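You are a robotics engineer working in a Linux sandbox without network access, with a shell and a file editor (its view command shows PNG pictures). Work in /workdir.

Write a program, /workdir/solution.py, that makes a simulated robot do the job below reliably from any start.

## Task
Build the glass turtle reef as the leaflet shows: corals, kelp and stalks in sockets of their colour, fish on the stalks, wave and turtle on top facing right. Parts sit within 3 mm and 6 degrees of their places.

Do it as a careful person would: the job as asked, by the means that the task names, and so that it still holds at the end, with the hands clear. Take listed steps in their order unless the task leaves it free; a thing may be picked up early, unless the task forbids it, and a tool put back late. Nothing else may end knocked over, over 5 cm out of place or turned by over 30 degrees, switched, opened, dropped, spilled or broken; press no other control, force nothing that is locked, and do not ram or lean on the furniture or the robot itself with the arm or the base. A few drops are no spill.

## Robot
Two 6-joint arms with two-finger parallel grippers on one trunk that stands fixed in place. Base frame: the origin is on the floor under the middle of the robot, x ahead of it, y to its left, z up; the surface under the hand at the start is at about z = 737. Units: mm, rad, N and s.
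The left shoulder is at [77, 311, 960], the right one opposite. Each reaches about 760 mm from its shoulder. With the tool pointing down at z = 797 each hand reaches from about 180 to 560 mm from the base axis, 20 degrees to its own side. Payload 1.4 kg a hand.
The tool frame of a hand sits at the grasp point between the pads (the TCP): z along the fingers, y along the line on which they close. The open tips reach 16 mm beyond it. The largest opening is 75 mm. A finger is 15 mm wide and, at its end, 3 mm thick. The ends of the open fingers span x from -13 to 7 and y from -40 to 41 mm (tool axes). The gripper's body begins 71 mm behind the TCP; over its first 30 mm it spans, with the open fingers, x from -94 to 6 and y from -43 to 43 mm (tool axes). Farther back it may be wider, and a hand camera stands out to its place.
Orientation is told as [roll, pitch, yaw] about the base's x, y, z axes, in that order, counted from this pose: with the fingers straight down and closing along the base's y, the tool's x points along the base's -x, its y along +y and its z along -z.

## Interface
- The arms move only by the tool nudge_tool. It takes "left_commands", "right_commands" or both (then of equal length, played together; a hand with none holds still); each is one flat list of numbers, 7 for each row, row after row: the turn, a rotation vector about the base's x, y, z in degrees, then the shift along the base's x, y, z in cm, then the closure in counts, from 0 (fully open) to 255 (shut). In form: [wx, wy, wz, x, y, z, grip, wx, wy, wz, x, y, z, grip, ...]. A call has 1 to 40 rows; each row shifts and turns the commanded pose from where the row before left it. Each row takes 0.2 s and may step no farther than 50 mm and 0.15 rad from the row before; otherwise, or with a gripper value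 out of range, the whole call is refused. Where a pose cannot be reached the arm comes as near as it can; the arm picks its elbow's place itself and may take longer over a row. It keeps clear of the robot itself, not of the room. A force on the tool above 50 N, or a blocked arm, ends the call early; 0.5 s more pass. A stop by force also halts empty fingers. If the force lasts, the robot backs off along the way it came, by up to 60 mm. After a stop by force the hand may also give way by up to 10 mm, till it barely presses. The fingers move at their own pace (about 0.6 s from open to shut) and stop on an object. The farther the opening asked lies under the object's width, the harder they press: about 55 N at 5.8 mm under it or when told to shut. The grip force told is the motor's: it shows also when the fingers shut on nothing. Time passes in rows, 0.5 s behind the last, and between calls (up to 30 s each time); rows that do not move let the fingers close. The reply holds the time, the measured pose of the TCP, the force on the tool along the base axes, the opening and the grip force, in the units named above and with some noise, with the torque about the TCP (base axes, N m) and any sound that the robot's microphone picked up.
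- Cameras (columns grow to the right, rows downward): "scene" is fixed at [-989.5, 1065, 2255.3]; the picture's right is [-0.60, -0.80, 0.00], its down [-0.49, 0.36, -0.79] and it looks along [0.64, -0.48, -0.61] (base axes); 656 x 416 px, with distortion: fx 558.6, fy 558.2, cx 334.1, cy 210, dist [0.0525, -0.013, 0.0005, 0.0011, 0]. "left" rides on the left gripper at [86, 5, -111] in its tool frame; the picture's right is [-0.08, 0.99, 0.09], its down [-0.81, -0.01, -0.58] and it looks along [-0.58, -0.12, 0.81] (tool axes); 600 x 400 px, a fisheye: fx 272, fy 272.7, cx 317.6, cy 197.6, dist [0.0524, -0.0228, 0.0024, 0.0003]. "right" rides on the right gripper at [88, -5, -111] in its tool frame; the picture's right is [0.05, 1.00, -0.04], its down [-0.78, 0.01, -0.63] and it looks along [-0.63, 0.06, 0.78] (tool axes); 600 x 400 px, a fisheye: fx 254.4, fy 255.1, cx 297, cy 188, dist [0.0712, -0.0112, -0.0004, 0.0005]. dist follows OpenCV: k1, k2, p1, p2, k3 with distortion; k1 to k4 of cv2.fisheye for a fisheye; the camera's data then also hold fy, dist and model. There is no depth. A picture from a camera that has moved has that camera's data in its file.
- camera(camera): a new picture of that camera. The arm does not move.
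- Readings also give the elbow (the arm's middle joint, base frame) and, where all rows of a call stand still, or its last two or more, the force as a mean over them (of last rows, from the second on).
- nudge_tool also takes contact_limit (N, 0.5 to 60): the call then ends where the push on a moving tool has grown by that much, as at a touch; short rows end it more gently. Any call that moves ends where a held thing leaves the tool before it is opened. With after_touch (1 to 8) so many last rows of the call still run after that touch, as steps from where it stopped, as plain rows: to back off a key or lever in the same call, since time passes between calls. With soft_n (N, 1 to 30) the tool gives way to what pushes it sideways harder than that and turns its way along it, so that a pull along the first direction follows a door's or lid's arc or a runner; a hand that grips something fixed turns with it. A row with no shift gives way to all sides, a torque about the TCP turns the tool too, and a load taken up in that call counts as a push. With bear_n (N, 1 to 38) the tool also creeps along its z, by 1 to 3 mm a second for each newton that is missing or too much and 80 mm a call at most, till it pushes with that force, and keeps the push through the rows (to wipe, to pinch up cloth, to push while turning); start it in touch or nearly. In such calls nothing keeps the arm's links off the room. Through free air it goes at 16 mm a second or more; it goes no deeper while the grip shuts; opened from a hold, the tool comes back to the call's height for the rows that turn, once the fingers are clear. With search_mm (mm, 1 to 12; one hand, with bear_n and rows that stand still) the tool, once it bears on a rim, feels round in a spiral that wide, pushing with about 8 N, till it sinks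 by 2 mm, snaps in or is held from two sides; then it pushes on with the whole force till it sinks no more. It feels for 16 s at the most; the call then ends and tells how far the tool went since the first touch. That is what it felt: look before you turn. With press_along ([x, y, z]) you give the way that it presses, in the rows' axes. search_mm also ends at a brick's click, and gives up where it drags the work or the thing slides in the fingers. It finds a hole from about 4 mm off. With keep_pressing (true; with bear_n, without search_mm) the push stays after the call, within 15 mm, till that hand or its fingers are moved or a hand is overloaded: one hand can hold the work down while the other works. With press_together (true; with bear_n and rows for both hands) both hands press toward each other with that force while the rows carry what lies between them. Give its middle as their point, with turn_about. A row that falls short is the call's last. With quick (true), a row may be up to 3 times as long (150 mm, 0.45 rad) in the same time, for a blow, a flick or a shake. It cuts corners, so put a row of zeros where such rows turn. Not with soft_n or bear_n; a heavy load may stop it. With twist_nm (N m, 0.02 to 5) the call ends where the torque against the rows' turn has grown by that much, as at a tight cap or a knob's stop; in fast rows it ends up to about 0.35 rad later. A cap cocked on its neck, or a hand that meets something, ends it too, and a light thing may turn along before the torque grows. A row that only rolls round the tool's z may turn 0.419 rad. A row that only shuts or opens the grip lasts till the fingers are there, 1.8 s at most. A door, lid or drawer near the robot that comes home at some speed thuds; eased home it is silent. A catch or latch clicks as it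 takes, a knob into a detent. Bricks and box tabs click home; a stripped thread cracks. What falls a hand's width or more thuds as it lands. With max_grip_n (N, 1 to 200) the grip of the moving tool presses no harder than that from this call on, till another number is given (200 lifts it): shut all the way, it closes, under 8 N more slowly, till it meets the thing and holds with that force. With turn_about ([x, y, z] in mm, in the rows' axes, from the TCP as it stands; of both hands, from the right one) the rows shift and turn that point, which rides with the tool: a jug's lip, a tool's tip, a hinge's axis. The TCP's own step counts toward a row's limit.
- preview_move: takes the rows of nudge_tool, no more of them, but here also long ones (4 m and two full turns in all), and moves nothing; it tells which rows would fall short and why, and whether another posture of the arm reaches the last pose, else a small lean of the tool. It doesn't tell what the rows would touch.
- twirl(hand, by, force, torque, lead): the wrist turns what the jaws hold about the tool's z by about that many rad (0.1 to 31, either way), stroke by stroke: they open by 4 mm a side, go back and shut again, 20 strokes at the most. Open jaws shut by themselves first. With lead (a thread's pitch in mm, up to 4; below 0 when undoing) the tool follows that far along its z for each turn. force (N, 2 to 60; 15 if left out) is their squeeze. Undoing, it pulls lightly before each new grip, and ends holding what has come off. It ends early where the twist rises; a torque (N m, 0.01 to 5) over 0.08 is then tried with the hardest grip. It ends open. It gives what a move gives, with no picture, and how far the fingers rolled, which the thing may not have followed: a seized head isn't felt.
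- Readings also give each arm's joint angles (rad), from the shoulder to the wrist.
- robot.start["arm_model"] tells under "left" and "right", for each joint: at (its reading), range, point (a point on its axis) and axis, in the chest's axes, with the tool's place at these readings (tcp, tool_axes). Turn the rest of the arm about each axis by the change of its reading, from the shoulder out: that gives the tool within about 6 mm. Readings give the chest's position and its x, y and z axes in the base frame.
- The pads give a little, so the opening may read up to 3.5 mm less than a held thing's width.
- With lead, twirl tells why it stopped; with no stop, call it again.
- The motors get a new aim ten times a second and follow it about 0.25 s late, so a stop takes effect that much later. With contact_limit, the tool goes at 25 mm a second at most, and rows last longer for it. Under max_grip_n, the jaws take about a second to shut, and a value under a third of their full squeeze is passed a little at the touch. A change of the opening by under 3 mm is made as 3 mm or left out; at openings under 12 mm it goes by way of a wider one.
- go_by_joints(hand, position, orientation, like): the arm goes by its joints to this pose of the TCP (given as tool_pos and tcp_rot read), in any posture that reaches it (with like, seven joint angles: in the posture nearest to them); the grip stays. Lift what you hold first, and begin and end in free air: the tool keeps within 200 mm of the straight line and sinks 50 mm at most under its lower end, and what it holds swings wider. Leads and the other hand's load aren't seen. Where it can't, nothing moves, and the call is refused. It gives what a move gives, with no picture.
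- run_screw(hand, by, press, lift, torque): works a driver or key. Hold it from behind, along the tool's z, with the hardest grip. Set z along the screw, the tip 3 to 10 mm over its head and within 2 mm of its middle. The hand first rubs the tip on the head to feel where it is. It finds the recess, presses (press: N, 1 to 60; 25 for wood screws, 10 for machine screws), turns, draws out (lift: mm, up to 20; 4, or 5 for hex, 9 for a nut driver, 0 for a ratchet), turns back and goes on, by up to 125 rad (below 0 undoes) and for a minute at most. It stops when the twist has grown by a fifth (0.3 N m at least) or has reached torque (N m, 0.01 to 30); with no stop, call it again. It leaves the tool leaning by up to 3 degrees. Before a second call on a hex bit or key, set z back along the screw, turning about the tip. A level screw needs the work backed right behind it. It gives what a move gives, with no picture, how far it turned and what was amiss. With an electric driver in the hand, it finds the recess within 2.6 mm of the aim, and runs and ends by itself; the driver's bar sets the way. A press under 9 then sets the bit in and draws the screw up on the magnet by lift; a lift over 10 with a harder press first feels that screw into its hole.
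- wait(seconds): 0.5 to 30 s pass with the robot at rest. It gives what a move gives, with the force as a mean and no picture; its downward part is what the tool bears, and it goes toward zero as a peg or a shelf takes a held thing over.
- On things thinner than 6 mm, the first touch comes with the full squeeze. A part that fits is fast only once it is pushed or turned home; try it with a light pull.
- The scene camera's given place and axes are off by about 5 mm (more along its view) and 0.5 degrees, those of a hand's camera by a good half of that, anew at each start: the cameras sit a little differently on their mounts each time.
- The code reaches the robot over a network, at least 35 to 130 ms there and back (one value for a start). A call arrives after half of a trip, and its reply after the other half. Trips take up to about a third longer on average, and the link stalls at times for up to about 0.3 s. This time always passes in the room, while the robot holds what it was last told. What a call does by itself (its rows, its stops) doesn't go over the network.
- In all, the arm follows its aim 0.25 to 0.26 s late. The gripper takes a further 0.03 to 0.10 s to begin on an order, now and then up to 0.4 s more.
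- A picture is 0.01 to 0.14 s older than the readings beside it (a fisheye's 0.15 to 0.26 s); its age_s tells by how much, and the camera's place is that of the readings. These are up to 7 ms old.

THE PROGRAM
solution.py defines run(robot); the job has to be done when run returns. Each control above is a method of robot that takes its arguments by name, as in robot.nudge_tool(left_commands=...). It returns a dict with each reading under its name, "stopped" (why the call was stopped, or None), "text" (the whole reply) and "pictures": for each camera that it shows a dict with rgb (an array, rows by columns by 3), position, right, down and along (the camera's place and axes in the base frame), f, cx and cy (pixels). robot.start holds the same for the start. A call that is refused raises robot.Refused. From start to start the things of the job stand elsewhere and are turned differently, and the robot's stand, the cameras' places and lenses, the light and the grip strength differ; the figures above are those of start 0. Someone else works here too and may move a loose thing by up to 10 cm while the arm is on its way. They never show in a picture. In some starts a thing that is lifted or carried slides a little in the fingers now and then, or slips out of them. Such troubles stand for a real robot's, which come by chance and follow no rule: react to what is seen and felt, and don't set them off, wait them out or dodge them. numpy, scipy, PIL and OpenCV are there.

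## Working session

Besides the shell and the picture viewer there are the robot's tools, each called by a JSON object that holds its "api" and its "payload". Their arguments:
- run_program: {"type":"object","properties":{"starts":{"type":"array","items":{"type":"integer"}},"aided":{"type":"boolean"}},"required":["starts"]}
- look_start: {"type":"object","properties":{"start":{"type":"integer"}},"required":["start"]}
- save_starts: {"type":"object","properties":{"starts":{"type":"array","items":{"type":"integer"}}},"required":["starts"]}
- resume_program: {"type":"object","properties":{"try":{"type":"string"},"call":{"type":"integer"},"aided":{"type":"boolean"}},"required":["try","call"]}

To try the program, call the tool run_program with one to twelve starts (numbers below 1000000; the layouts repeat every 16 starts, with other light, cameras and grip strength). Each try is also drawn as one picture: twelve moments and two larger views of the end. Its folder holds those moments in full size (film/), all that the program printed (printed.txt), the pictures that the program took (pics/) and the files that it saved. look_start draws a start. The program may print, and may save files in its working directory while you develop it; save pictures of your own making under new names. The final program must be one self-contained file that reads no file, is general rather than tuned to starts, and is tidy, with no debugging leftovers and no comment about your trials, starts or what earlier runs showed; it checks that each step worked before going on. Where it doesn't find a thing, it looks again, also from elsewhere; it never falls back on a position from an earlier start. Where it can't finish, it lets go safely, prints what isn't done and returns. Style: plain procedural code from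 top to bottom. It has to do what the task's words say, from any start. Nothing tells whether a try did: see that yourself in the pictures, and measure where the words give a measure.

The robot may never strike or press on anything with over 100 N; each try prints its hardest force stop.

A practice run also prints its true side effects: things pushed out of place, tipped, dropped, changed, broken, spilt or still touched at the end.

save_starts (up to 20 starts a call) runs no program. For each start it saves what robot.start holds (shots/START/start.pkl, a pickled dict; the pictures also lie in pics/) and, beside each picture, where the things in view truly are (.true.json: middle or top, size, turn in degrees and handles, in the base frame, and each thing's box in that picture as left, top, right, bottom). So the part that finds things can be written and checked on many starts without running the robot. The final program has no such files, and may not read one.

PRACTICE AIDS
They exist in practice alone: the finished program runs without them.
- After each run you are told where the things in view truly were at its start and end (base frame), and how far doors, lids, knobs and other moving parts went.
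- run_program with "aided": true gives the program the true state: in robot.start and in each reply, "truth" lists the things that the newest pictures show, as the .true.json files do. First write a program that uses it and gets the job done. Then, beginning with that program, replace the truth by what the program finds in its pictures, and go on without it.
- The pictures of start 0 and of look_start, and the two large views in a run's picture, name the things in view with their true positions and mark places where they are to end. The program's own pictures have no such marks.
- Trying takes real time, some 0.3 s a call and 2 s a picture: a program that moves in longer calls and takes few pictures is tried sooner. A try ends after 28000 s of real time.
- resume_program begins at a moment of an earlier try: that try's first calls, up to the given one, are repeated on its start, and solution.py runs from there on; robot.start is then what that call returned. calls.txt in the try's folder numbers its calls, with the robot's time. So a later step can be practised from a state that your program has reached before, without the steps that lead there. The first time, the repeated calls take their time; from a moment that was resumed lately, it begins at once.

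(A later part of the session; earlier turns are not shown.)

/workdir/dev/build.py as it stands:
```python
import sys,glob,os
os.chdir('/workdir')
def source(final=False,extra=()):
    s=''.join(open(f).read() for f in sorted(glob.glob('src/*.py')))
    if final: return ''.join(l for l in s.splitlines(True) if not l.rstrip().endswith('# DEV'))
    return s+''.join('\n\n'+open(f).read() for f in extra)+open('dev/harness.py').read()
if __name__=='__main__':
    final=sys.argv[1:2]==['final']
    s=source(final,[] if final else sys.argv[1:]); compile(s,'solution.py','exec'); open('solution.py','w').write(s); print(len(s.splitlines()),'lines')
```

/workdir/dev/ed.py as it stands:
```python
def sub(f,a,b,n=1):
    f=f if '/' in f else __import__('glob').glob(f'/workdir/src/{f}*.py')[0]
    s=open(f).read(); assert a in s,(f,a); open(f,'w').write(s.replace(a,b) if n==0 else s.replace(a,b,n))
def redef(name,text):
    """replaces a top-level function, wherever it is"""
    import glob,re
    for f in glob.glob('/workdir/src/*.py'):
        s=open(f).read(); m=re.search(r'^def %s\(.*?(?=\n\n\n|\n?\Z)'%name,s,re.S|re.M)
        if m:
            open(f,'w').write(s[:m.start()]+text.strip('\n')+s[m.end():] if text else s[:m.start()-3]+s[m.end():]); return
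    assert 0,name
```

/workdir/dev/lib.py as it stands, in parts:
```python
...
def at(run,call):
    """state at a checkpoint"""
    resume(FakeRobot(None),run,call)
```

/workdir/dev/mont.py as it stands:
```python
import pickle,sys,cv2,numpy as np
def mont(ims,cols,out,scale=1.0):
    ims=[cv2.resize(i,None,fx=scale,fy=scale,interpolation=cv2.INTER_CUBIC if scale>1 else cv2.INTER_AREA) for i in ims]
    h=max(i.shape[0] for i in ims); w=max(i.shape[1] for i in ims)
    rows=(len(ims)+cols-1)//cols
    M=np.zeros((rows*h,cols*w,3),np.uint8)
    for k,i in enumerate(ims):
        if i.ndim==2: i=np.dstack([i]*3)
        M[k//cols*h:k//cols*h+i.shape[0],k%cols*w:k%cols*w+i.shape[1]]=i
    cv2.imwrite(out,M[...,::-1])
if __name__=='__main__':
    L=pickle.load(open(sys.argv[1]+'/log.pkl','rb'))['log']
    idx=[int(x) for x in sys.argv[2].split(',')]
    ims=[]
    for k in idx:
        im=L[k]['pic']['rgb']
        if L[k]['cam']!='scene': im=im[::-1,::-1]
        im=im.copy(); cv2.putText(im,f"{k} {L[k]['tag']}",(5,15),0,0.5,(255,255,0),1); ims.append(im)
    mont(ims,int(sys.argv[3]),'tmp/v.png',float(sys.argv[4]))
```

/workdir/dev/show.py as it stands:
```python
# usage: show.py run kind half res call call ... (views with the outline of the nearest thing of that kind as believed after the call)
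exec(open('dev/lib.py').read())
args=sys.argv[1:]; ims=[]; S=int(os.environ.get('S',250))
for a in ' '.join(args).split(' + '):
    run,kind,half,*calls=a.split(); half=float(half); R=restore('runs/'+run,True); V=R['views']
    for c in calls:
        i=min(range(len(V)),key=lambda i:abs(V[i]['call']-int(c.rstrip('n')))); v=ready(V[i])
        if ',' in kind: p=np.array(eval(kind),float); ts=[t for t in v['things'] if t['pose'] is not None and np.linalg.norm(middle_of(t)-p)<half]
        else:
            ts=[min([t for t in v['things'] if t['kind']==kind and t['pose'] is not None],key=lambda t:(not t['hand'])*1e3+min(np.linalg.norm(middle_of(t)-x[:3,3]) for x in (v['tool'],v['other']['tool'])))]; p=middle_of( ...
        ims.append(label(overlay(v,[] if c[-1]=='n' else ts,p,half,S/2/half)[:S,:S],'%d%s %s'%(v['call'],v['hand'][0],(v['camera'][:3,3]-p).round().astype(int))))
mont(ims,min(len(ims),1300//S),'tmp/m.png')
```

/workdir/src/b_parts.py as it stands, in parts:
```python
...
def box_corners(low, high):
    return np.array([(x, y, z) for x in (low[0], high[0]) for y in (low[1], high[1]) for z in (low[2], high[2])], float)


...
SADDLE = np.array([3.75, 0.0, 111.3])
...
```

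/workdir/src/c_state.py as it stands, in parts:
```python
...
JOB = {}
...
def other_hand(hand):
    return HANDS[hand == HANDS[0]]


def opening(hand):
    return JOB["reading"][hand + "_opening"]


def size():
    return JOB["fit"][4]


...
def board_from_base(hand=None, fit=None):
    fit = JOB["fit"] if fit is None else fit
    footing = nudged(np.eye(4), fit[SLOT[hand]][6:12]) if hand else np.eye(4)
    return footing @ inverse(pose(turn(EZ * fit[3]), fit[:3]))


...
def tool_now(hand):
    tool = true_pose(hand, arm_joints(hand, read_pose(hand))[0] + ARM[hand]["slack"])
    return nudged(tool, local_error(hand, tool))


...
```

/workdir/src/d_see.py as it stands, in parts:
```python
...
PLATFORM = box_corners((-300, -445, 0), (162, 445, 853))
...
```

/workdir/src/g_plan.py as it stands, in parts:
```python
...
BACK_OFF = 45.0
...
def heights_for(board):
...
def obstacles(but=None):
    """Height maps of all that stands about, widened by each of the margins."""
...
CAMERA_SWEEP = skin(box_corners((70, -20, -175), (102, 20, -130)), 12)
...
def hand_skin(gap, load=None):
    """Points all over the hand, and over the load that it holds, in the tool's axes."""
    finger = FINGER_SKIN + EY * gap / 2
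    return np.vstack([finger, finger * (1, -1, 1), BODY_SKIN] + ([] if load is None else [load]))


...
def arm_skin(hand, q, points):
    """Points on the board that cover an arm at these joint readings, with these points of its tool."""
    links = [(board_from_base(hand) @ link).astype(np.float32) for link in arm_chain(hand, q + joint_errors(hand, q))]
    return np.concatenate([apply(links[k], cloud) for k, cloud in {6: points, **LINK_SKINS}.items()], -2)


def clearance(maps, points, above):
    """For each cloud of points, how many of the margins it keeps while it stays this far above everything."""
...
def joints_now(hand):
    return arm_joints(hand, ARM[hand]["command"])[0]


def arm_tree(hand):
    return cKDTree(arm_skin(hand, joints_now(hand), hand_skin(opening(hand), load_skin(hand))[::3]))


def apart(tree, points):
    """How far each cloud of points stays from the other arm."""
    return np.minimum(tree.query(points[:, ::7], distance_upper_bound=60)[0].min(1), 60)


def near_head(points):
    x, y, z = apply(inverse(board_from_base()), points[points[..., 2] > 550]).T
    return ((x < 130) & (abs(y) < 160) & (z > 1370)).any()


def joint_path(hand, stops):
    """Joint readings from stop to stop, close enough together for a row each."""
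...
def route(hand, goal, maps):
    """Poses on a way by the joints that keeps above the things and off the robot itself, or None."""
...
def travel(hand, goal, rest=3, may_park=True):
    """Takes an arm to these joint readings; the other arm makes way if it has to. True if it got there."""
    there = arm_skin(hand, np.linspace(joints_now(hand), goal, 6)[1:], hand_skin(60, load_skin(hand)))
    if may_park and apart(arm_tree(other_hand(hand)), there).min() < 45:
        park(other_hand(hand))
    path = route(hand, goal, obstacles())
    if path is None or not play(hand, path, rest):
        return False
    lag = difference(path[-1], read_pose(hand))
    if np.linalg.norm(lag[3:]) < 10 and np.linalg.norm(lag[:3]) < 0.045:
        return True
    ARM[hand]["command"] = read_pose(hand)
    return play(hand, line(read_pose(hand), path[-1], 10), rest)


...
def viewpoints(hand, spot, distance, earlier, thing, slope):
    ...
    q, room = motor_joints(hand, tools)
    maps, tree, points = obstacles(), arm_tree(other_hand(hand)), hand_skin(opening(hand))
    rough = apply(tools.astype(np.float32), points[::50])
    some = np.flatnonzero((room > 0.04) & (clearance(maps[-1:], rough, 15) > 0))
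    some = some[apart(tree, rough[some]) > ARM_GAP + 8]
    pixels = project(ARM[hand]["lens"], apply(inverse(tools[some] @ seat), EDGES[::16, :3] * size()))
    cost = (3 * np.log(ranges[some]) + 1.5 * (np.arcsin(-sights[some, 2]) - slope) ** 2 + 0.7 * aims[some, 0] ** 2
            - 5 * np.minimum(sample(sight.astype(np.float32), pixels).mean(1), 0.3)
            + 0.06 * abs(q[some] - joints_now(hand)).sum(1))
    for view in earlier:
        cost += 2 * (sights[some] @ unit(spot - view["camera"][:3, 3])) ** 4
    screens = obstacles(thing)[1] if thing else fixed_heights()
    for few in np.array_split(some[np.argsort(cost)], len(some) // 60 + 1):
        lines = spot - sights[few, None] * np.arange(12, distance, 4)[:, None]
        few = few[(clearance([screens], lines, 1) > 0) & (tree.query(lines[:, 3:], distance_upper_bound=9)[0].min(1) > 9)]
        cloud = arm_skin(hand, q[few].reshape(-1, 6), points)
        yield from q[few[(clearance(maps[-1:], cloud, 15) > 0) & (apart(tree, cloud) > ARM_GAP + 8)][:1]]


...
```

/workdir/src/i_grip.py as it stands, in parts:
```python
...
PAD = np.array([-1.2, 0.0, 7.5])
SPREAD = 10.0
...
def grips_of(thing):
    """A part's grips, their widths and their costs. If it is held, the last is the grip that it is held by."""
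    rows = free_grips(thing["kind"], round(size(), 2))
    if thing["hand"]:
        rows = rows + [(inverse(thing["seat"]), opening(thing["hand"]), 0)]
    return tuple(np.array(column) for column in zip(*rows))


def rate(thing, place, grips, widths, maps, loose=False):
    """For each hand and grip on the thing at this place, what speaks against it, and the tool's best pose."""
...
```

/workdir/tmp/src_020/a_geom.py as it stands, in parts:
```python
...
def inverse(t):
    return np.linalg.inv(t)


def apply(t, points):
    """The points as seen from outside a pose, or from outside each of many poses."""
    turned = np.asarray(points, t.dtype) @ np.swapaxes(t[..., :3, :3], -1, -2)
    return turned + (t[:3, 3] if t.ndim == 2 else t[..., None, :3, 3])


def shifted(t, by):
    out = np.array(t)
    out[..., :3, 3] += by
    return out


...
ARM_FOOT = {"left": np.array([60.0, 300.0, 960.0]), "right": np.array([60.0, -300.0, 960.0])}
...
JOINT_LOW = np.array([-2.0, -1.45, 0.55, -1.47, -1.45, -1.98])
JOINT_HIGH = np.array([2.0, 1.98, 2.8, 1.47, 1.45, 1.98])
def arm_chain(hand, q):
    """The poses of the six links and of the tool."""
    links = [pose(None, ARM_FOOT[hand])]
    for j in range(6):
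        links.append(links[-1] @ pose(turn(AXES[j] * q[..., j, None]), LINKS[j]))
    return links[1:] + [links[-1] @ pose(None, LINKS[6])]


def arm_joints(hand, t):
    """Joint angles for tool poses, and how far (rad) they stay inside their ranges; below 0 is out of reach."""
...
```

{"api": "run_program", "payload": {"starts": [65,66,67,68,70,71,72,74,75,76,77,78]}}

```text
start 65: the program ran to its end; ended at 303 s after 147 calls; force stops 0; side effects: none; picture: runs/021_start65/film.png
truly, at the start (base frame, mm): brain coral middle [506.0, -209.0, 781.0], turned 161.0 degrees; anemone middle [501.0, 212.0, 783.0], turned 122.0 degrees; tube sponge middle [505.0, -112.0, 785.0], turned -31.0 degrees; fish stalk middle [444.0, -231.0, 788.0], turned 149.0 degrees; staghorn coral middle [437.0, 210.0, 786.0], turned -123.0 degrees; kelp frond middle [371.0, 308.0, 796.0], turned 36.0 degrees; tube sponge middle [372.0, 259.0, 785.0], turned 69.0 degrees; fish stalk middle [438.0, -87.0, 788.0], turned 49.0 degrees; staghorn coral middle [500.0, 309.0, 786.0], turned -28.0 degrees; kelp frond middle [372.0, 210.0, 796.0], turned 154.0 degrees; tube sponge middle [441.0, -162.0, 785.0], turned 26.0 degrees; fish stalk middle [376.0, -113.0, 791.0], turned 30.0 degrees; staghorn coral middle [436.0, 309.0, 786.0], turned 160.0 degrees; anemone middle [436.0, 260.0, 783.0], turned 40.0 degrees; brain coral middle [377.0, -211.0, 781.0], turned 28.0 degrees; little fish middle [302.0, 295.0, 778.0], turned -89.0 degrees
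truly, at the end (base frame, mm): brain coral middle [506.0, -209.0, 781.0], turned 161.0 degrees; anemone middle [501.0, 212.0, 783.0], turned 122.0 degrees; tube sponge middle [505.0, -112.0, 785.0], turned -31.0 degrees; fish stalk middle [444.0, -231.0, 788.0], turned 149.0 degrees; staghorn coral middle [437.0, 210.0, 786.0], turned -123.0 degrees; kelp frond middle [371.0, 308.0, 796.0], turned 36.0 degrees; tube sponge middle [372.0, 259.0, 785.0], turned 69.0 degrees; fish stalk middle [438.0, -87.0, 788.0], turned 49.0 degrees; staghorn coral middle [500.0, 309.0, 786.0], turned -28.0 degrees; kelp frond middle [372.0, 210.0, 796.0], turned 154.0 degrees; tube sponge middle [441.0, -162.0, 785.0], turned 26.0 degrees; fish stalk middle [376.0, -113.0, 791.0], turned 30.0 degrees; staghorn coral middle [436.0, 309.0, 786.0], turned 160.0 degrees; anemone middle [436.0, 260.0, 783.0], turned 40.0 degrees; brain coral middle [377.0, -211.0, 781.0], turned 28.0 degrees; little fish middle [302.0, 295.0, 778.0], turned -89.0 degrees

start 66: the program ran to its end; ended at 244 s after 119 calls; force stops 0; side effects: none; picture: runs/021_start66/film.png
truly, at the start (base frame, mm): brain coral middle [429.0, 260.0, 772.0], turned 163.0 degrees; anemone middle [366.0, 207.0, 775.0], turned 127.0 degrees; tube sponge middle [518.0, -163.0, 776.0], turned 33.0 degrees; fish stalk middle [458.0, -265.0, 783.0], turned -36.0 degrees; staghorn coral middle [499.0, 165.0, 777.0], turned 74.0 degrees; kelp frond middle [363.0, 256.0, 788.0], turned 123.0 degrees; tube sponge middle [523.0, -261.0, 776.0], turned -147.0 degrees; fish stalk middle [452.0, -166.0, 783.0], turned 146.0 degrees; staghorn coral middle [494.0, 264.0, 777.0], turned 168.0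 degrees; kelp frond middle [434.0, 160.0, 788.0], turned 128.0 degrees; tube sponge middle [369.0, 157.0, 776.0], turned -121.0 degrees; fish stalk middle [366.0, -175.0, 780.0], turned -95.0 degrees; staghorn coral middle [455.0, -216.0, 777.0], turned 144.0 degrees; anemone middle [431.0, 210.0, 775.0], turned -92.0 degrees; brain coral middle [393.0, -268.0, 772.0], turned 16.0 degrees; little fish middle [294.0, 240.0, 769.0], turned -87.0 degrees
truly, at the end (base frame, mm): brain coral middle [429.0, 260.0, 772.0], turned 163.0 degrees; tube sponge middle [518.0, -162.0, 776.0], turned 33.0 degrees; fish stalk middle [458.0, -265.0, 783.0], turned -36.0 degrees; staghorn coral middle [499.0, 165.0, 777.0], turned 74.0 degrees; tube sponge middle [523.0, -261.0, 776.0], turned -147.0 degrees; fish stalk middle [452.0, -166.0, 783.0], turned 146.0 degrees; staghorn coral middle [494.0, 264.0, 777.0], turned 168.0 degrees; kelp frond middle [434.0, 160.0, 788.0], turned 128.0 degrees; fish stalk middle [366.0, -175.0, 780.0], turned -95.0 degrees; staghorn coral middle [455.0, -216.0, 777.0], turned 144.0 degrees; anemone middle [431.0, 210.0, 775.0], turned -92.0 degrees; brain coral middle [393.0, -268.0, 772.0], turned 16.0 degrees; little fish middle [318.0, -194.0, 769.0], turned -87.0 degrees; breaking wave middle [448.0, -11.0, 828.0], turned -88.0 degrees; luminous sea turtle middle [448.0, -10.0, 887.0], turned -89.0 degrees

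start 67: the program ran to its end; ended at 280 s after 147 calls; force stops 0; side effects: none; picture: runs/021_start67/film.png
truly, at the start (base frame, mm): brain coral middle [394.0, -201.0, 783.0], turned 62.0 degrees; anemone middle [378.0, 282.0, 785.0], turned 31.0 degrees; tube sponge middle [380.0, 231.0, 787.0], turned -138.0 degrees; fish stalk middle [461.0, -199.0, 793.0], turned -167.0 degrees; staghorn coral middle [376.0, 332.0, 788.0], turned 24.0 degrees; kelp frond middle [512.0, 236.0, 798.0], turned -22.0 degrees; tube sponge middle [443.0, 334.0, 787.0], turned -27.0 degrees; fish stalk middle [441.0, -79.0, 790.0], turned 140.0 degrees; staghorn coral middle [446.0, 233.0, 788.0], turned 92.0 degrees; kelp frond middle [509.0, 336.0, 798.0], turned -169.0 degrees; tube sponge middle [459.0, -149.0, 787.0], turned 21.0 degrees; fish stalk middle [391.0, -101.0, 793.0], turned 98.0 degrees; staghorn coral middle [524.0, -97.0, 788.0], turned -171.0 degrees; anemone middle [444.0, 284.0, 785.0], turned 102.0 degrees; brain coral middle [527.0, -197.0, 783.0], turned 169.0 degrees; little fish middle [305.0, 317.0, 779.0], turned -88.0 degrees
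truly, at the end (base frame, mm): brain coral middle [394.0, -201.0, 783.0], turned 62.0 degrees; anemone middle [378.0, 282.0, 785.0], turned 31.0 degrees; tube sponge middle [380.0, 231.0, 787.0], turned -138.0 degrees; fish stalk middle [461.0, -199.0, 793.0], turned -167.0 degrees; staghorn coral middle [376.0, 332.0, 788.0], turned 24.0 degrees; kelp frond middle [512.0, 236.0, 798.0], turned -22.0 degrees; tube sponge middle [443.0, 334.0, 787.0], turned -27.0 degrees; fish stalk middle [441.0, -79.0, 790.0], turned 140.0 degrees; staghorn coral middle [446.0, 233.0, 788.0], turned 92.0 degrees; kelp frond middle [509.0, 336.0, 798.0], turned -169.0 degrees; tube sponge middle [459.0, -149.0, 787.0], turned 21.0 degrees; fish stalk middle [391.0, -101.0, 793.0], turned 98.0 degrees; staghorn coral middle [524.0, -97.0, 788.0], turned -171.0 degrees; anemone middle [444.0, 284.0, 785.0], turned 102.0 degrees; brain coral middle [527.0, -197.0, 783.0], turned 169.0 degrees; little fish middle [305.0, 317.0, 779.0], turned -88.0 degrees

start 68: the program ran to its end; ended at 267 s after 109 calls; force stops 0; side effects: none; picture: runs/021_start68/film.png
truly, at the start (base frame, mm): brain coral middle [524.0, 370.0, 769.0], turned -140.0 degrees; anemone middle [508.0, 468.0, 772.0], turned -20.0 degrees; tube sponge middle [581.0, 48.0, 773.0], turned -25.0 degrees; fish stalk middle [533.0, -60.0, 780.0], turned -120.0 degrees; staghorn coral middle [452.0, 408.0, 774.0], turned -110.0 degrees; kelp frond middle [387.0, 397.0, 785.0], turned 93.0 degrees; tube sponge middle [460.0, 359.0, 773.0], turned -24.0 degrees; fish stalk middle [516.0, 38.0, 780.0], turned 149.0 degrees; staghorn coral middle [525.0, -12.0, 774.0], turned 150.0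 degrees; kelp frond middle [443.0, 456.0, 785.0], turned -103.0 degrees; tube sponge middle [469.0, -71.0, 773.0], turned -8.0 degrees; fish stalk middle [452.0, 48.0, 777.0], turned -100.0 degrees; staghorn coral middle [396.0, 348.0, 774.0], turned -110.0 degrees; anemone middle [379.0, 445.0, 772.0], turned -119.0 degrees; brain coral middle [597.0, -49.0, 769.0], turned -94.0 degrees; little fish middle [312.0, 421.0, 766.0], turned -80.0 degrees
truly, at the end (base frame, mm): brain coral middle [524.0, 370.0, 769.0], turned -140.0 degrees; anemone middle [508.0, 468.0, 772.0], turned -20.0 degrees; tube sponge middle [581.0, 48.0, 773.0], turned -25.0 degrees; fish stalk middle [533.0, -60.0, 780.0], turned -120.0 degrees; staghorn coral middle [452.0, 408.0, 774.0], turned -110.0 degrees; kelp frond middle [387.0, 397.0, 785.0], turned 93.0 degrees; tube sponge middle [460.0, 359.0, 773.0], turned -24.0 degrees; fish stalk middle [516.0, 38.0, 780.0], turned 149.0 degrees; staghorn coral middle [525.0, -12.0, 774.0], turned 150.0 degrees; kelp frond middle [443.0, 456.0, 785.0], turned -103.0 degrees; tube sponge middle [469.0, -71.0, 773.0], turned -8.0 degrees; fish stalk middle [452.0, 48.0, 777.0], turned -100.0 degrees; staghorn coral middle [396.0, 348.0, 774.0], turned -110.0 degrees; anemone middle [379.0, 445.0, 772.0], turned -119.0 degrees; brain coral middle [597.0, -49.0, 769.0], turned -94.0 degrees; little fish middle [312.0, 421.0, 766.0], turned -80.0 degrees

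start 70: the program ran to its end; ended at 339 s after 171 calls; force stops 0; side effects: none; picture: runs/021_start70/film.png
truly, at the start (base frame, mm): brain coral middle [523.0, 110.0, 769.0], turned 65.0 degrees; anemone middle [459.0, 122.0, 771.0], turned -122.0 degrees; tube sponge middle [377.0, 37.0, 773.0], turned -145.0 degrees; fish stalk middle [364.0, -390.0, 779.0], turned 23.0 degrees; staghorn coral middle [300.0, -379.0, 774.0], turned -80.0 degrees; kelp frond middle [395.0, 134.0, 784.0], turned 79.0 degrees; tube sponge middle [441.0, 25.0, 773.0], turned 169.0 degrees; fish stalk middle [394.0, -277.0, 776.0], turned 101.0 degrees; staghorn coral middle [445.0, -306.0, 774.0], turned 148.0 degrees; kelp frond middle [386.0, 86.0, 784.0], turned 63.0 degrees; tube sponge middle [373.0, -343.0, 773.0], turned 146.0 degrees; fish stalk middle [318.0, -282.0, 779.0], turned -46.0 degrees; staghorn coral middle [505.0, 14.0, 774.0], turned -119.0 degrees; anemone middle [427.0, -402.0, 771.0], turned 0.0 degrees; brain coral middle [450.0, 74.0, 769.0], turned -94.0 degrees; little fish middle [324.0, 135.0, 765.0], turned -101.0 degrees
truly, at the end (base frame, mm): brain coral middle [523.0, 110.0, 769.0], turned 65.0 degrees; anemone middle [459.0, 122.0, 771.0], turned -122.0 degrees; tube sponge middle [377.0, 37.0, 773.0], turned -145.0 degrees; fish stalk middle [364.0, -390.0, 779.0], turned 23.0 degrees; staghorn coral middle [300.0, -379.0, 774.0], turned -80.0 degrees; kelp frond middle [395.0, 134.0, 784.0], turned 79.0 degrees; tube sponge middle [441.0, 25.0, 773.0], turned 169.0 degrees; fish stalk middle [394.0, -277.0, 776.0], turned 101.0 degrees; staghorn coral middle [445.0, -306.0, 774.0], turned 148.0 degrees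; kelp frond middle [386.0, 86.0, 784.0], turned 63.0 degrees; tube sponge middle [373.0, -343.0, 773.0], turned 146.0 degrees; fish stalk middle [318.0, -282.0, 779.0], turned -46.0 degrees; staghorn coral middle [505.0, 13.0, 774.0], turned -119.0 degrees; anemone middle [427.0, -402.0, 771.0], turned 0.0 degrees; brain coral middle [450.0, 74.0, 769.0], turned -94.0 degrees; little fish middle [324.0, 135.0, 765.0], turned -101.0 degrees

start 71: the program ran to its end; ended at 218 s after 111 calls; force stops 0; side effects: none; picture: runs/021_start71/film.png
truly, at the start (base frame, mm): brain coral middle [439.0, -411.0, 774.0], turned 47.0 degrees; anemone middle [308.0, -387.0, 776.0], turned -118.0 degrees; tube sponge middle [518.0, 16.0, 778.0], turned -25.0 degrees; fish stalk middle [373.0, -399.0, 785.0], turned 175.0 degrees; staghorn coral middle [387.0, 40.0, 779.0], turned -65.0 degrees; kelp frond middle [471.0, 127.0, 790.0], turned 51.0 degrees; tube sponge middle [452.0, 27.0, 778.0], turned -33.0 degrees; fish stalk middle [392.0, -300.0, 785.0], turned -159.0 degrees; staghorn coral middle [405.0, 139.0, 779.0], turned -108.0 degrees; kelp frond middle [382.0, -350.0, 790.0], turned 82.0 degrees; tube sponge middle [396.0, 90.0, 778.0], turned -140.0 degrees; fish stalk middle [308.0, -271.0, 782.0], turned -78.0 degrees; staghorn coral middle [461.0, 78.0, 779.0], turned 105.0 degrees; anemone middle [536.0, 115.0, 776.0], turned 70.0 degrees; brain coral middle [457.0, -313.0, 774.0], turned -133.0 degrees; little fish middle [332.0, 140.0, 771.0], turned -100.0 degrees
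truly, at the end (base frame, mm): brain coral middle [439.0, -411.0, 774.0], turned 47.0 degrees; anemone middle [308.0, -387.0, 776.0], turned -118.0 degrees; tube sponge middle [518.0, 16.0, 778.0], turned -25.0 degrees; fish stalk middle [373.0, -399.0, 785.0], turned 175.0 degrees; staghorn coral middle [387.0, 40.0, 779.0], turned -65.0 degrees; kelp frond middle [471.0, 127.0, 790.0], turned 51.0 degrees; tube sponge middle [452.0, 27.0, 778.0], turned -33.0 degrees; fish stalk middle [392.0, -300.0, 785.0], turned -159.0 degrees; staghorn coral middle [405.0, 139.0, 779.0], turned -108.0 degrees; kelp frond middle [382.0, -350.0, 790.0], turned 82.0 degrees; tube sponge middle [396.0, 90.0, 778.0], turned -140.0 degrees; fish stalk middle [308.0, -271.0, 782.0], turned -78.0 degrees; staghorn coral middle [461.0, 78.0, 779.0], turned 105.0 degrees; anemone middle [536.0, 115.0, 776.0], turned 70.0 degrees; brain coral middle [457.0, -313.0, 774.0], turned -133.0 degrees; little fish middle [332.0, 140.0, 771.0], turned -100.0 degrees

start 72: the program ran to its end; ended at 225 s after 124 calls; force stops 0; side effects: none; picture: runs/021_start72/film.png
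truly, at the start (base frame, mm): brain coral middle [435.0, -325.0, 783.0], turned -108.0 degrees; anemone middle [626.0, 86.0, 785.0], turned 17.0 degrees; tube sponge middle [581.0, -244.0, 787.0], turned 162.0 degrees; fish stalk middle [501.0, -334.0, 793.0], turned 173.0 degrees; staghorn coral middle [567.0, -343.0, 788.0], turned -89.0 degrees; kelp frond middle [560.0, 95.0, 798.0], turned 44.0 degrees; tube sponge middle [508.0, 205.0, 787.0], turned -109.0 degrees; fish stalk middle [524.0, -211.0, 790.0], turned 165.0 degrees; staghorn coral middle [494.0, 105.0, 788.0], turned 6.0 degrees; kelp frond middle [501.0, 155.0, 798.0], turned 52.0 degrees; tube sponge middle [574.0, 196.0, 787.0], turned -169.0 degrees; fish stalk middle [438.0, -201.0, 790.0], turned 77.0 degrees; staghorn coral middle [508.0, -285.0, 788.0], turned 85.0 degrees; anemone middle [640.0, 186.0, 785.0], turned -145.0 degrees; brain coral middle [567.0, 146.0, 783.0], turned -176.0 degrees; little fish middle [436.0, 202.0, 779.0], turned -98.0 degrees
truly, at the end (base frame, mm): brain coral middle [435.0, -325.0, 783.0], turned -108.0 degrees; anemone middle [626.0, 86.0, 785.0], turned 17.0 degrees; tube sponge middle [581.0, -244.0, 787.0], turned 162.0 degrees; fish stalk middle [501.0, -334.0, 793.0], turned 173.0 degrees; staghorn coral middle [567.0, -343.0, 788.0], turned -89.0 degrees; kelp frond middle [560.0, 95.0, 798.0], turned 44.0 degrees; tube sponge middle [508.0, 205.0, 787.0], turned -109.0 degrees; fish stalk middle [524.0, -211.0, 790.0], turned 165.0 degrees; staghorn coral middle [494.0, 105.0, 788.0], turned 6.0 degrees; kelp frond middle [501.0, 155.0, 798.0], turned 52.0 degrees; tube sponge middle [574.0, 196.0, 787.0], turned -169.0 degrees; fish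 stalk middle [438.0, -201.0, 790.0], turned 77.0 degrees; staghorn coral middle [508.0, -285.0, 788.0], turned 85.0 degrees; anemone middle [640.0, 186.0, 785.0], turned -145.0 degrees; brain coral middle [567.0, 146.0, 783.0], turned -176.0 degrees; little fish middle [436.0, 202.0, 779.0], turned -98.0 degrees

start 74: the program ran to its end; ended at 304 s after 163 calls; force stops 0; side effects: none; picture: runs/021_start74/film.png
truly, at the start (base frame, mm): brain coral middle [477.0, -278.0, 773.0], turned 28.0 degrees; anemone middle [617.0, -277.0, 776.0], turned -176.0 degrees; tube sponge middle [616.0, -172.0, 778.0], turned 169.0 degrees; fish stalk middle [547.0, -278.0, 784.0], turned -41.0 degrees; staghorn coral middle [474.0, 177.0, 779.0], turned -50.0 degrees; kelp frond middle [613.0, 284.0, 790.0], turned -18.0 degrees; tube sponge middle [613.0, 178.0, 778.0], turned -156.0 degrees; fish stalk middle [553.0, -148.0, 781.0], turned 17.0 degrees; staghorn coral middle [473.0, 230.0, 779.0], turned -135.0 degrees; kelp frond middle [543.0, 177.0, 790.0], turned -132.0 degrees; tube sponge middle [546.0, -225.0, 778.0], turned -56.0 degrees; fish stalk middle [476.0, -173.0, 784.0], turned -124.0 degrees; staghorn coral middle [473.0, 283.0, 779.0], turned -152.0 degrees; anemone middle [543.0, 283.0, 776.0], turned -57.0 degrees; brain coral middle [543.0, 230.0, 773.0], turned -87.0 degrees; little fish middle [398.0, 269.0, 770.0], turned -90.0 degrees
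truly, at the end (base frame, mm): brain coral middle [477.0, -278.0, 773.0], turned 28.0 degrees; anemone middle [617.0, -277.0, 776.0], turned -176.0 degrees; tube sponge middle [616.0, -172.0, 778.0], turned 169.0 degrees; fish stalk middle [547.0, -278.0, 784.0], turned -41.0 degrees; staghorn coral middle [474.0, 177.0, 779.0], turned -50.0 degrees; kelp frond middle [613.0, 284.0, 790.0], turned -18.0 degrees; tube sponge middle [613.0, 178.0, 778.0], turned -156.0 degrees; fish stalk middle [553.0, -148.0, 781.0], turned 17.0 degrees; staghorn coral middle [473.0, 230.0, 779.0], turned -135.0 degrees; kelp frond middle [543.0, 177.0, 790.0], turned -132.0 degrees; tube sponge middle [546.0, -225.0, 778.0], turned -56.0 degrees; fish stalk middle [476.0, -172.0, 784.0], turned -124.0 degrees; staghorn coral middle [473.0, 283.0, 779.0], turned -152.0 degrees; anemone middle [543.0, 283.0, 776.0], turned -57.0 degrees; brain coral middle [543.0, 230.0, 773.0], turned -87.0 degrees; little fish middle [398.0, 269.0, 770.0], turned -90.0 degrees

start 75: the program ran to its end; ended at 278 s after 145 calls; force stops 0; side effects: none; picture: runs/021_start75/film.png
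truly, at the start (base frame, mm): brain coral middle [355.0, 212.0, 787.0], turned 118.0 degrees; anemone middle [488.0, 166.0, 789.0], turned 23.0 degrees; tube sponge middle [419.0, 263.0, 791.0], turned -170.0 degrees; fish stalk middle [435.0, -265.0, 797.0], turned 179.0 degrees; staghorn coral middle [498.0, -164.0, 792.0], turned -177.0 degrees; kelp frond middle [353.0, 261.0, 802.0], turned 9.0 degrees; tube sponge middle [422.0, 163.0, 791.0], turned 160.0 degrees; fish stalk middle [446.0, -143.0, 794.0], turned 115.0 degrees; staghorn coral middle [420.0, 214.0, 792.0], turned -67.0 degrees; kelp frond middle [433.0, -215.0, 802.0], turned 37.0 degrees; tube sponge middle [356.0, 162.0, 791.0], turned 58.0 degrees; fish stalk middle [366.0, -167.0, 797.0], turned -67.0 degrees; staghorn coral middle [485.0, 265.0, 792.0], turned -107.0 degrees; anemone middle [501.0, -263.0, 789.0], turned -48.0 degrees; brain coral middle [369.0, -267.0, 787.0], turned 97.0 degrees; little fish middle [283.0, 247.0, 783.0], turned -88.0 degrees
truly, at the end (base frame, mm): brain coral middle [355.0, 212.0, 787.0], turned 118.0 degrees; anemone middle [488.0, 166.0, 789.0], turned 23.0 degrees; tube sponge middle [419.0, 263.0, 791.0], turned -170.0 degrees; fish stalk middle [435.0, -265.0, 797.0], turned 179.0 degrees; staghorn coral middle [498.0, -164.0, 792.0], turned -177.0 degrees; kelp frond middle [353.0, 261.0, 802.0], turned 9.0 degrees; tube sponge middle [422.0, 163.0, 791.0], turned 160.0 degrees; fish stalk middle [446.0, -143.0, 794.0], turned 115.0 degrees; staghorn coral middle [420.0, 214.0, 792.0], turned -67.0 degrees; kelp frond middle [433.0, -215.0, 802.0], turned 37.0 degrees; tube sponge middle [356.0, 162.0, 791.0], turned 58.0 degrees; fish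 stalk middle [366.0, -167.0, 797.0], turned -67.0 degrees; staghorn coral middle [485.0, 265.0, 792.0], turned -107.0 degrees; anemone middle [501.0, -263.0, 789.0], turned -48.0 degrees; brain coral middle [369.0, -267.0, 787.0], turned 97.0 degrees; little fish middle [283.0, 247.0, 783.0], turned -88.0 degrees

start 76: the program ran to its end; ended at 244 s after 124 calls; force stops 0; side effects: none; picture: runs/021_start76/film.png
truly, at the start (base frame, mm): brain coral middle [561.0, 283.0, 778.0], turned -17.0 degrees; anemone middle [474.0, 367.0, 780.0], turned 32.0 degrees; tube sponge middle [420.0, 304.0, 782.0], turned 146.0 degrees; fish stalk middle [587.0, -155.0, 788.0], turned -151.0 degrees; staghorn coral middle [485.0, 318.0, 783.0], turned -171.0 degrees; kelp frond middle [431.0, 254.0, 793.0], turned -148.0 degrees; tube sponge middle [577.0, -106.0, 782.0], turned -106.0 degrees; fish stalk middle [566.0, -57.0, 788.0], turned -171.0 degrees; staghorn coral middle [496.0, 268.0, 783.0], turned 92.0 degrees; kelp frond middle [522.0, -169.0, 793.0], turned -30.0 degrees; tube sponge middle [409.0, 353.0, 782.0], turned 13.0 degrees; fish stalk middle [482.0, -75.0, 785.0], turned 16.0 degrees; staghorn coral middle [539.0, 381.0, 783.0], turned 79.0 degrees; anemone middle [631.0, -43.0, 780.0], turned -152.0 degrees; brain coral middle [652.0, -141.0, 778.0], turned 15.0 degrees; little fish middle [342.0, 326.0, 774.0], turned -88.0 degrees
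truly, at the end (base frame, mm): brain coral middle [561.0, 282.0, 778.0], turned -17.0 degrees; anemone middle [474.0, 367.0, 780.0], turned 32.0 degrees; tube sponge middle [420.0, 304.0, 782.0], turned 146.0 degrees; fish stalk middle [587.0, -155.0, 788.0], turned -151.0 degrees; staghorn coral middle [485.0, 318.0, 783.0], turned -171.0 degrees; kelp frond middle [431.0, 254.0, 793.0], turned -148.0 degrees; tube sponge middle [577.0, -106.0, 782.0], turned -106.0 degrees; fish stalk middle [566.0, -57.0, 788.0], turned -171.0 degrees; staghorn coral middle [496.0, 268.0, 783.0], turned 92.0 degrees; kelp frond middle [522.0, -169.0, 793.0], turned -30.0 degrees; tube sponge middle [409.0, 353.0, 782.0], turned 13.0 degrees; fish stalk middle [482.0, -75.0, 785.0], turned 15.0 degrees; staghorn coral middle [539.0, 381.0, 783.0], turned 79.0 degrees; anemone middle [631.0, -43.0, 780.0], turned -152.0 degrees; brain coral middle [652.0, -141.0, 778.0], turned 15.0 degrees; little fish middle [342.0, 326.0, 774.0], turned -88.0 degrees

start 77: the program ran to its end; ended at 515 s after 266 calls; force stops 0; side effects: none; picture: runs/021_start77/film.png
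truly, at the start (base frame, mm): brain coral middle [365.0, -241.0, 786.0], turned 16.0 degrees; anemone middle [461.0, 211.0, 788.0], turned -102.0 degrees; tube sponge middle [326.0, 199.0, 790.0], turned -4.0 degrees; fish stalk middle [432.0, -235.0, 796.0], turned 166.0 degrees; staghorn coral middle [452.0, 314.0, 791.0], turned 12.0 degrees; kelp frond middle [394.0, 205.0, 802.0], turned -112.0 degrees; tube sponge middle [317.0, 302.0, 790.0], turned -28.0 degrees; fish stalk middle [423.0, -132.0, 796.0], turned 137.0 degrees; staghorn coral middle [384.0, 308.0, 791.0], turned -119.0 degrees; kelp frond middle [491.0, -127.0, 802.0], turned 5.0 degrees; tube sponge middle [428.0, -184.0, 790.0], turned -70.0 degrees; fish stalk middle [332.0, -132.0, 794.0], turned 82.0 degrees; staghorn coral middle [500.0, -229.0, 791.0], turned 108.0 degrees; anemone middle [389.0, 256.0, 788.0], turned 138.0 degrees; brain coral middle [321.0, 251.0, 786.0], turned -156.0 degrees; little fish middle [246.0, 283.0, 782.0], turned -85.0 degrees
truly, at the end (base frame, mm): brain coral middle [365.0, -241.0, 786.0], turned 16.0 degrees; anemone middle [461.0, 211.0, 788.0], turned -102.0 degrees; tube sponge middle [326.0, 199.0, 790.0], turned -4.0 degrees; fish stalk middle [432.0, -235.0, 796.0], turned 166.0 degrees; kelp frond middle [394.0, 205.0, 802.0], turned -112.0 degrees; fish stalk middle [423.0, -132.0, 796.0], turned 137.0 degrees; kelp frond middle [491.0, -127.0, 802.0], turned 5.0 degrees; tube sponge middle [428.0, -184.0, 790.0], turned -70.0 degrees; fish stalk middle [332.0, -132.0, 794.0], turned 82.0 degrees; staghorn coral middle [500.0, -229.0, 791.0], turned 108.0 degrees; brain coral middle [321.0, 251.0, 786.0], turned -156.0 degrees;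 little fish middle [246.0, 283.0, 782.0], turned -85.0 degrees; little fish middle [252.0, 210.0, 782.0], turned -84.0 degrees; little fish middle [285.0, -166.0, 782.0], turned -85.0 degrees; breaking wave middle [197.0, 81.0, 773.0], turned 16.0 degrees; luminous sea turtle middle [266.0, -53.0, 784.0], turned -85.0 degrees

start 78: the program ran to its end; ended at 326 s after 171 calls; force stops 0; side effects: none; picture: runs/021_start78/film.png
truly, at the start (base frame, mm): brain coral middle [357.0, 156.0, 773.0], turned -96.0 degrees; anemone middle [489.0, 95.0, 776.0], turned 140.0 degrees; tube sponge middle [464.0, -245.0, 778.0], turned -11.0 degrees; fish stalk middle [389.0, -363.0, 781.0], turned -115.0 degrees; staghorn coral middle [496.0, 198.0, 779.0], turned -137.0 degrees; kelp frond middle [393.0, -292.0, 789.0], turned 118.0 degrees; tube sponge middle [421.0, 99.0, 778.0], turned 148.0 degrees; fish stalk middle [396.0, -240.0, 784.0], turned 25.0 degrees; staghorn coral middle [321.0, -338.0, 779.0], turned 4.0 degrees; kelp frond middle [353.0, 105.0, 789.0], turned -47.0 degrees; tube sponge middle [361.0, 207.0, 778.0], turned -117.0 degrees; fish stalk middle [306.0, -247.0, 781.0], turned -47.0 degrees; staghorn coral middle [457.0, -348.0, 779.0], turned 104.0 degrees; anemone middle [425.0, 151.0, 776.0], turned -79.0 degrees; brain coral middle [429.0, 202.0, 773.0], turned -98.0 degrees; little fish middle [287.0, 200.0, 770.0], turned -94.0 degrees
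truly, at the end (base frame, mm): brain coral middle [357.0, 156.0, 773.0], turned -96.0 degrees; anemone middle [489.0, 95.0, 776.0], turned 140.0 degrees; tube sponge middle [464.0, -245.0, 778.0], turned -11.0 degrees; fish stalk middle [389.0, -363.0, 781.0], turned -115.0 degrees; staghorn coral middle [497.0, 198.0, 779.0], turned -137.0 degrees; kelp frond middle [393.0, -292.0, 789.0], turned 118.0 degrees; tube sponge middle [421.0, 99.0, 778.0], turned 148.0 degrees; fish stalk middle [396.0, -240.0, 784.0], turned 25.0 degrees; staghorn coral middle [321.0, -338.0, 779.0], turned 4.0 degrees; kelp frond middle [353.0, 105.0, 789.0], turned -47.0 degrees; tube sponge middle [361.0, 207.0, 778.0], turned -117.0 degrees; fish stalk middle [306.0, -247.0, 781.0], turned -47.0 degrees; staghorn coral middle [457.0, -348.0, 779.0], turned 104.0 degrees; anemone middle [425.0, 151.0, 776.0], turned -79.0 degrees; brain coral middle [429.0, 202.0, 773.0], turned -98.0 degrees; little fish middle [287.0, 200.0, 770.0], turned -94.0 degrees
```

```bash
cd /workdir; dev/st runs/021*; grep -h PREVIEW runs/021*/notes.txt | cut -c1-200 | head -20
```

```text
021_start65 18wave@0:SSSrSTHT(r)x5H1 .  real 409 s cpu 60 s
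021_start66 18wave@0:SSSTH1 19turt@77:TrrH1  real 316 s cpu 43 s
021_start67 18wave@0:SSSTHTrrrH1 .  real 366 s cpu 47 s
021_start68 18wave@0:(S)x4THTH1 19turt@104:(r)x48=FAIL  real 497 s cpu 194 s
021_start70 18wave@0:SSSTHTHTH2 19turt@134:TrH1  real 509 s cpu 55 s
021_start71 18wave@0:SSSTH1 19turt@78:TrH1 r real 300 s cpu 39 s
021_start72 18wave@0:SSSrrSTH1 .  real 301 s cpu 38 s
021_start74 18wave@0:SSSTHTH2 .  real 515 s cpu 48 s
021_start75 18wave@0:(S)x4THThH1 .  real 369 s cpu 45 s
021_start76 18wave@0:SSSTH1 19turt@87:TrH1  real 323 s cpu 34 s
021_start77 18wave@0:S(SI)x21ISISI=FAIL  real 554 s cpu 112 s
021_start78 18wave@0:(S)x4THTHTH1 19turt@130:TrH1  real 476 s cpu 55 s
```

```bash
cd /workdir && f(){ awk -F'[][]' -v a=$2 -v b=$3 '$2>=a && $2<=b' runs/$1/notes.txt | sed -E 's/ +/ /g; s/\[ /[/g; s/ \]/]/g; s/array//g' | cut -c1-170; }; f 021_start68 99 104 | head -16; f 021_start71 106 112; dev/evr 021_start77 0 50 | head -14
```

```text
[99] move right 3 at [1.92 -3.49 133.44] lag [1.15 1.44 0.1] 1.0 F [-2.1, -1.3, 3.4] gap 20.0 41.7 
[99] TAP wave 0 [0.41 -0.28 2.08] [0.58 -0.72 -15.67] [-2.1, -1.3, 3.4]
[100] move right 2 at [1.73 -3.69 133.86] lag [0.3 0.2 -0.4] 0.3 F [-0.5, 2.0, 1.8] gap 20.0 40.8 
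[101] move right 3 at [1.61 -3.33 134.18] lag [0.5 -0.2 -0.7] 0.3 F [-0.2, 0.3, -0.5] gap 30.0 0.0 
[102] move right 10 at [-41.4 -2.85 144.05] lag [-0.01 -0.04 3.35] 0.9 F [0.9, 2.3, -0.4] gap 30.0 0.0 
[103] look left 74/135 [0.12 0.1 -0.09 0.88 0.62 -0.66] 
[104] look right 46/88 [-0.15 0.12 -0.23 1.47 -2.23 -1.36] 
[104] CONFIRM wave 2 share 0.70 [0.11 0.2 -2.7 0.12 -0.41 -0.06]
[104] STEP 18 True
[104] PLAN 19 turtle 1.4 [-143.97 -69.97 6.76] ['left', 34.65, None, '']
[104] route right 89 inf None [5 5] [40.11 60.]
[104] route left 89 inf None [5 5] [54.24 1.44]
[104] FAILED turtle left
[104] PLAN 19 turtle 2.6 [-143.97 -69.97 6.76] ['left', 34.65, None, '']
[104] route right 89 inf None [5 5] [40.11 60.]
[104] route left 89 inf None [5 5] [54.24 1.59]
[106] move right 3 at [5.57 -4.44 153.89] lag [-0.4 0. -0.4] 0.0 F [-1.8, -0.5, -0.3] gap 45.2 0.0 
[107] move right 10 at [5.55 -15.29 195.27] lag [-0.61 -0.61 2.02] 0.4 F [-0.7, 0.9, -1.2] gap 45.2 0.0 
[108] look left 74/119 [0.07 -0.02 -0.1 1.03 0.94 0.28] 
[109] look right 86/139 [-0.09 0.04 0.01 0.25 -0.47 -0.5] 
[109] CONFIRM turtle 2 share 0.80 [-0.89 -0.47 -2.46 0.62 -0.69 0.1]
[109] STEP 19 True
[109] route left 89 inf None [5 5] [56.25 60.]
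[110] route right 0 2.0 20 [5 5] [47.56 60.]
[111] move right 20 at [-72.31 -376.73 316.44] lag [-0.94 -0.81 1.33] 0.7 F [0.6, -1.3, 0.7] gap 45.2 0.0 
[111] real 300 s cpu 39 s
== 021_start77
[33] search wave [-203. 50.7 29.6] 0.81 [-223.8 115.6 -2.77] up [0.18 -0.94 0.28] x [0.98 0.19 0.01]
[33] search stalk [-90.65 -158.75 37.61] 0.94 [-90.23 -159.83 0.71] up [-0.01 0. 1.] x [0.94 0.35 0.01]
[33] PLAN 18 wave inf [-223.8 115.6 -2.77] None
[42] CONFIRM wave 3 0.69 [0.11 1.07 -0.39 0.17 -0.03 0.36]
[42] search wave [-214.5 62.15 23.9] 0.70 [-223.54 115.64 -2.29] up [0.17 -0.95 0.28] x [0.98 0.18 -0.01]
[42] PLAN 18 wave inf [-223.63 115.57 -2.4] None
```

```bash
cd /workdir && export OMP_NUM_THREADS=1 && python3 - <<'E'
exec(open('dev/lib.py').read())
at('021_start68',104)
hand='right'; goal=np.array([-0.7,-0.2,1.7,1.1,0,0]); maps=obstacles()
ends=np.array([joints_now(hand),goal]); print(ends[0], joints_now('left'), tool_now('right')[:3,2:].T, tool_now('left')[:3,2:].T)
tree=arm_tree('left'); points=hand_skin(opening(hand)); tools=arm_chain(hand, ends)[-1]
backed = arm_joints(hand, shifted(tools, -BACK_OFF * tools[:, :3, 2]))[0]; random=JOB['random']
for k in range(14):
    vias = (backed if k > 3 and k % 2 == 0 else ends) - np.array([0, 0.12, 0.04, 0, 0, 0]) * (k % 4 if k < 12 else 3)
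    if k > 4: vias += random.normal(size=(2, 6)) * (0.25, 0.25, 0.25, 0.4, 0.3, 0.3) * min(k / 15, 1)
    stops = np.r_[ends[:1], np.clip(vias, JOINT_LOW + 0.02, JOINT_HIGH - 0.02), ends[1:]] if k else ends
    path=joint_path(hand,stops); cloud=arm_skin(hand,path,points)
    print(k,clearance(maps,cloud,2).min(),near_head(cloud),apart(tree,cloud)[:12].round())
E
S=420 python3 dev/show.py 021_start77 wave 130 36 39 42
```

```text
[ 1.1   0.9   1.31 -0.17 -0.9   0.39] [-0.67  0.6   1.25  0.9   0.58 -1.13] [[  0.95  -0.01  -0.3 ]
 [-39.93  -5.06 142.77]] [[   0.66    0.09   -0.74]
 [ -38.26 -163.51  206.63]]
0 5 False [33. 19.  7.  3.  2.  2.  1.  2.  2.  2.  2.  2.]
1 5 False [27. 13. 15. 22. 17.  8.  3.  1.  3.  2.  2.  2.]
2 5 False [27. 13. 15. 22. 31. 33. 17.  7.  8. 16.  7.  5.]
3 5 False [27. 13. 15. 22. 31. 33. 17.  7. 12. 14. 13.  4.]
4 5 False [45. 47. 31. 11.  4.  6.  2.  1.  2.  1.  1.  1.]
5 5 False [35. 20.  4.  3.  3.  2.  3.  1.  1.  3.  1.  1.]
6 5 False [32. 31. 16.  4.  6. 20. 14. 13.  6.  6.  4.  1.]
7 5 False [28. 15.  9. 15. 19. 33. 28. 22. 10.  5.  7.  3.]
8 0 False [53. 51. 53. 47. 34. 18.  8. 17. 15. 33. 45. 49.]
9 5 False [33. 24. 16. 10.  7.  9.  5. 11. 10.  6.  7.  3.]
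10 5 False [31. 27. 23.  9. 16. 12.  6. 12.  7.  7.  3.  5.]
11 5 True [27. 11.  7. 15. 21. 27. 15. 15.  7. 12. 18. 12.]
12 5 False [25.  7.  5. 13. 14. 13.  7.  4.  3.  4.  3.  1.]
13 5 False [28. 16. 20. 24. 27. 25. 19.  6.  6.  3.  7.  3.]
```

View /workdir/tmp/m.png

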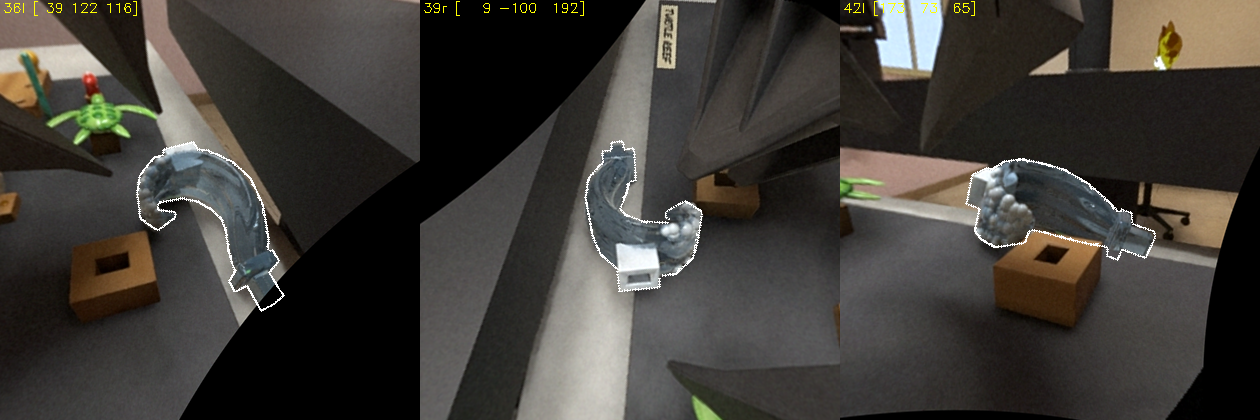

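```bash
cd /workdir && export OMP_NUM_THREADS=1 && python3 - <<'E'
exec(open('dev/ed.py').read())
redef('park','''
def park(hand, may_ask=True):
    """Takes an arm to its own side, after the other arm if that lies across its way."""
    goal = np.array([0.7 if hand == "left" else -0.7, -0.2, 1.7, 1.1, 0, 0])
    return travel(hand, goal, 0, False) or may_ask and park(other_hand(hand), False) and park(hand, False)
''')
sub('g_plan','''            + 0.06 * abs(q[some] - joints_now(hand)).sum(1))
''','''            + 0.06 * abs(q[some] - joints_now(hand)).sum(1)
            + 2 * np.maximum(sights[some, 1] * np.sign(ARM_FOOT[hand][1]), 0) ** 2)
''')
sub('g_plan','''    path = route(hand, goal, obstacles())
    if path is None or''','''    path = route(hand, goal, obstacles())
    if path is None and may_park and park(other_hand(hand)):
        path = route(hand, goal, obstacles())
    if path is None or''')
exec(open('dev/lib.py').read())
at('021_start77',42)
t=[t for t in JOB['things'] if t['kind']=='wave'][0]; B=inverse(board_from_base())
print(JOB['fit'][:5],'saddle',apply(B@t['pose'],SADDLE*size()),'foot',(B@t['pose'])[:3,3])
grips,widths,own=grips_of(t)
PL=PLATFORM.copy(); PLATFORM=box_corners((-300,-445,0),(100,445,853)); heights_for.cache_clear()
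maps=obstacles(t); c,tools=rate(t,t['pose'],grips,widths,maps,True)
for h,g in np.argwhere(np.isfinite(c)):
    P=apply(B@tools[h,g],hand_skin(widths[g]+SPREAD,CAMERA_SWEEP))
    d=np.where((P[:,0]<162)&(P[:,2]<853),np.maximum(P[:,0]-162,P[:,2]-853),np.hypot(np.maximum(P[:,0]-162,0),np.maximum(P[:,2]-853,0)))
    print(h,g,apply(grips[g],PAD).round(),'z',(B@tools[h,g])[:3,2].round(2),'x',(B@tools[h,g])[:3,0].round(1),'cost %.1f'%c[h,g],'plat %.0f'%d.min(),apply(inverse(B@tools[h,g]),P[d.argmin()]).round())
E
```

```text
[397.27  40.25 760.34   0.09   1.02] saddle [197.24  30.54 789.46] foot [163.92 134.65 757.94]
0 21 [  4.   0. 112.] z [-0.07  0.23 -0.97] x [-0.3  0.9  0.2] cost 0.0 plat -9 [  8. -50. -46.]
0 22 [  4.   0. 112.] z [-0.   -0.02 -1.  ] x [-0.3  1.  -0. ] cost 0.0 plat -10 [ 11. -50. -46.]
0 23 [  4.   0. 112.] z [ 0.07 -0.27 -0.96] x [-0.3  0.9 -0.3] cost 0.0 plat -16 [ 11. -50. -46.]
0 146 [-13.   7.  61.] z [ 0.13 -0.5  -0.86] x [-0.2  0.8 -0.5] cost 6.3 plat -37 [102. -10. -94.]
1 4 [  4.   0. 112.] z [-0.14  0.46 -0.88] x [ 0.2 -0.8 -0.5] cost 0.0 plat -8 [-11.  50. -46.]
1 5 [  4.   0. 112.] z [-0.19  0.67 -0.72] x [ 0.2 -0.7 -0.7] cost 0.0 plat -7 [-24.  50. -47.]
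1 145 [-13.   7.  61.] z [-0.07  0.23 -0.97] x [ 0.3 -0.9 -0.2] cost 3.6 plat -22 [ -1.  31. -38.]
```

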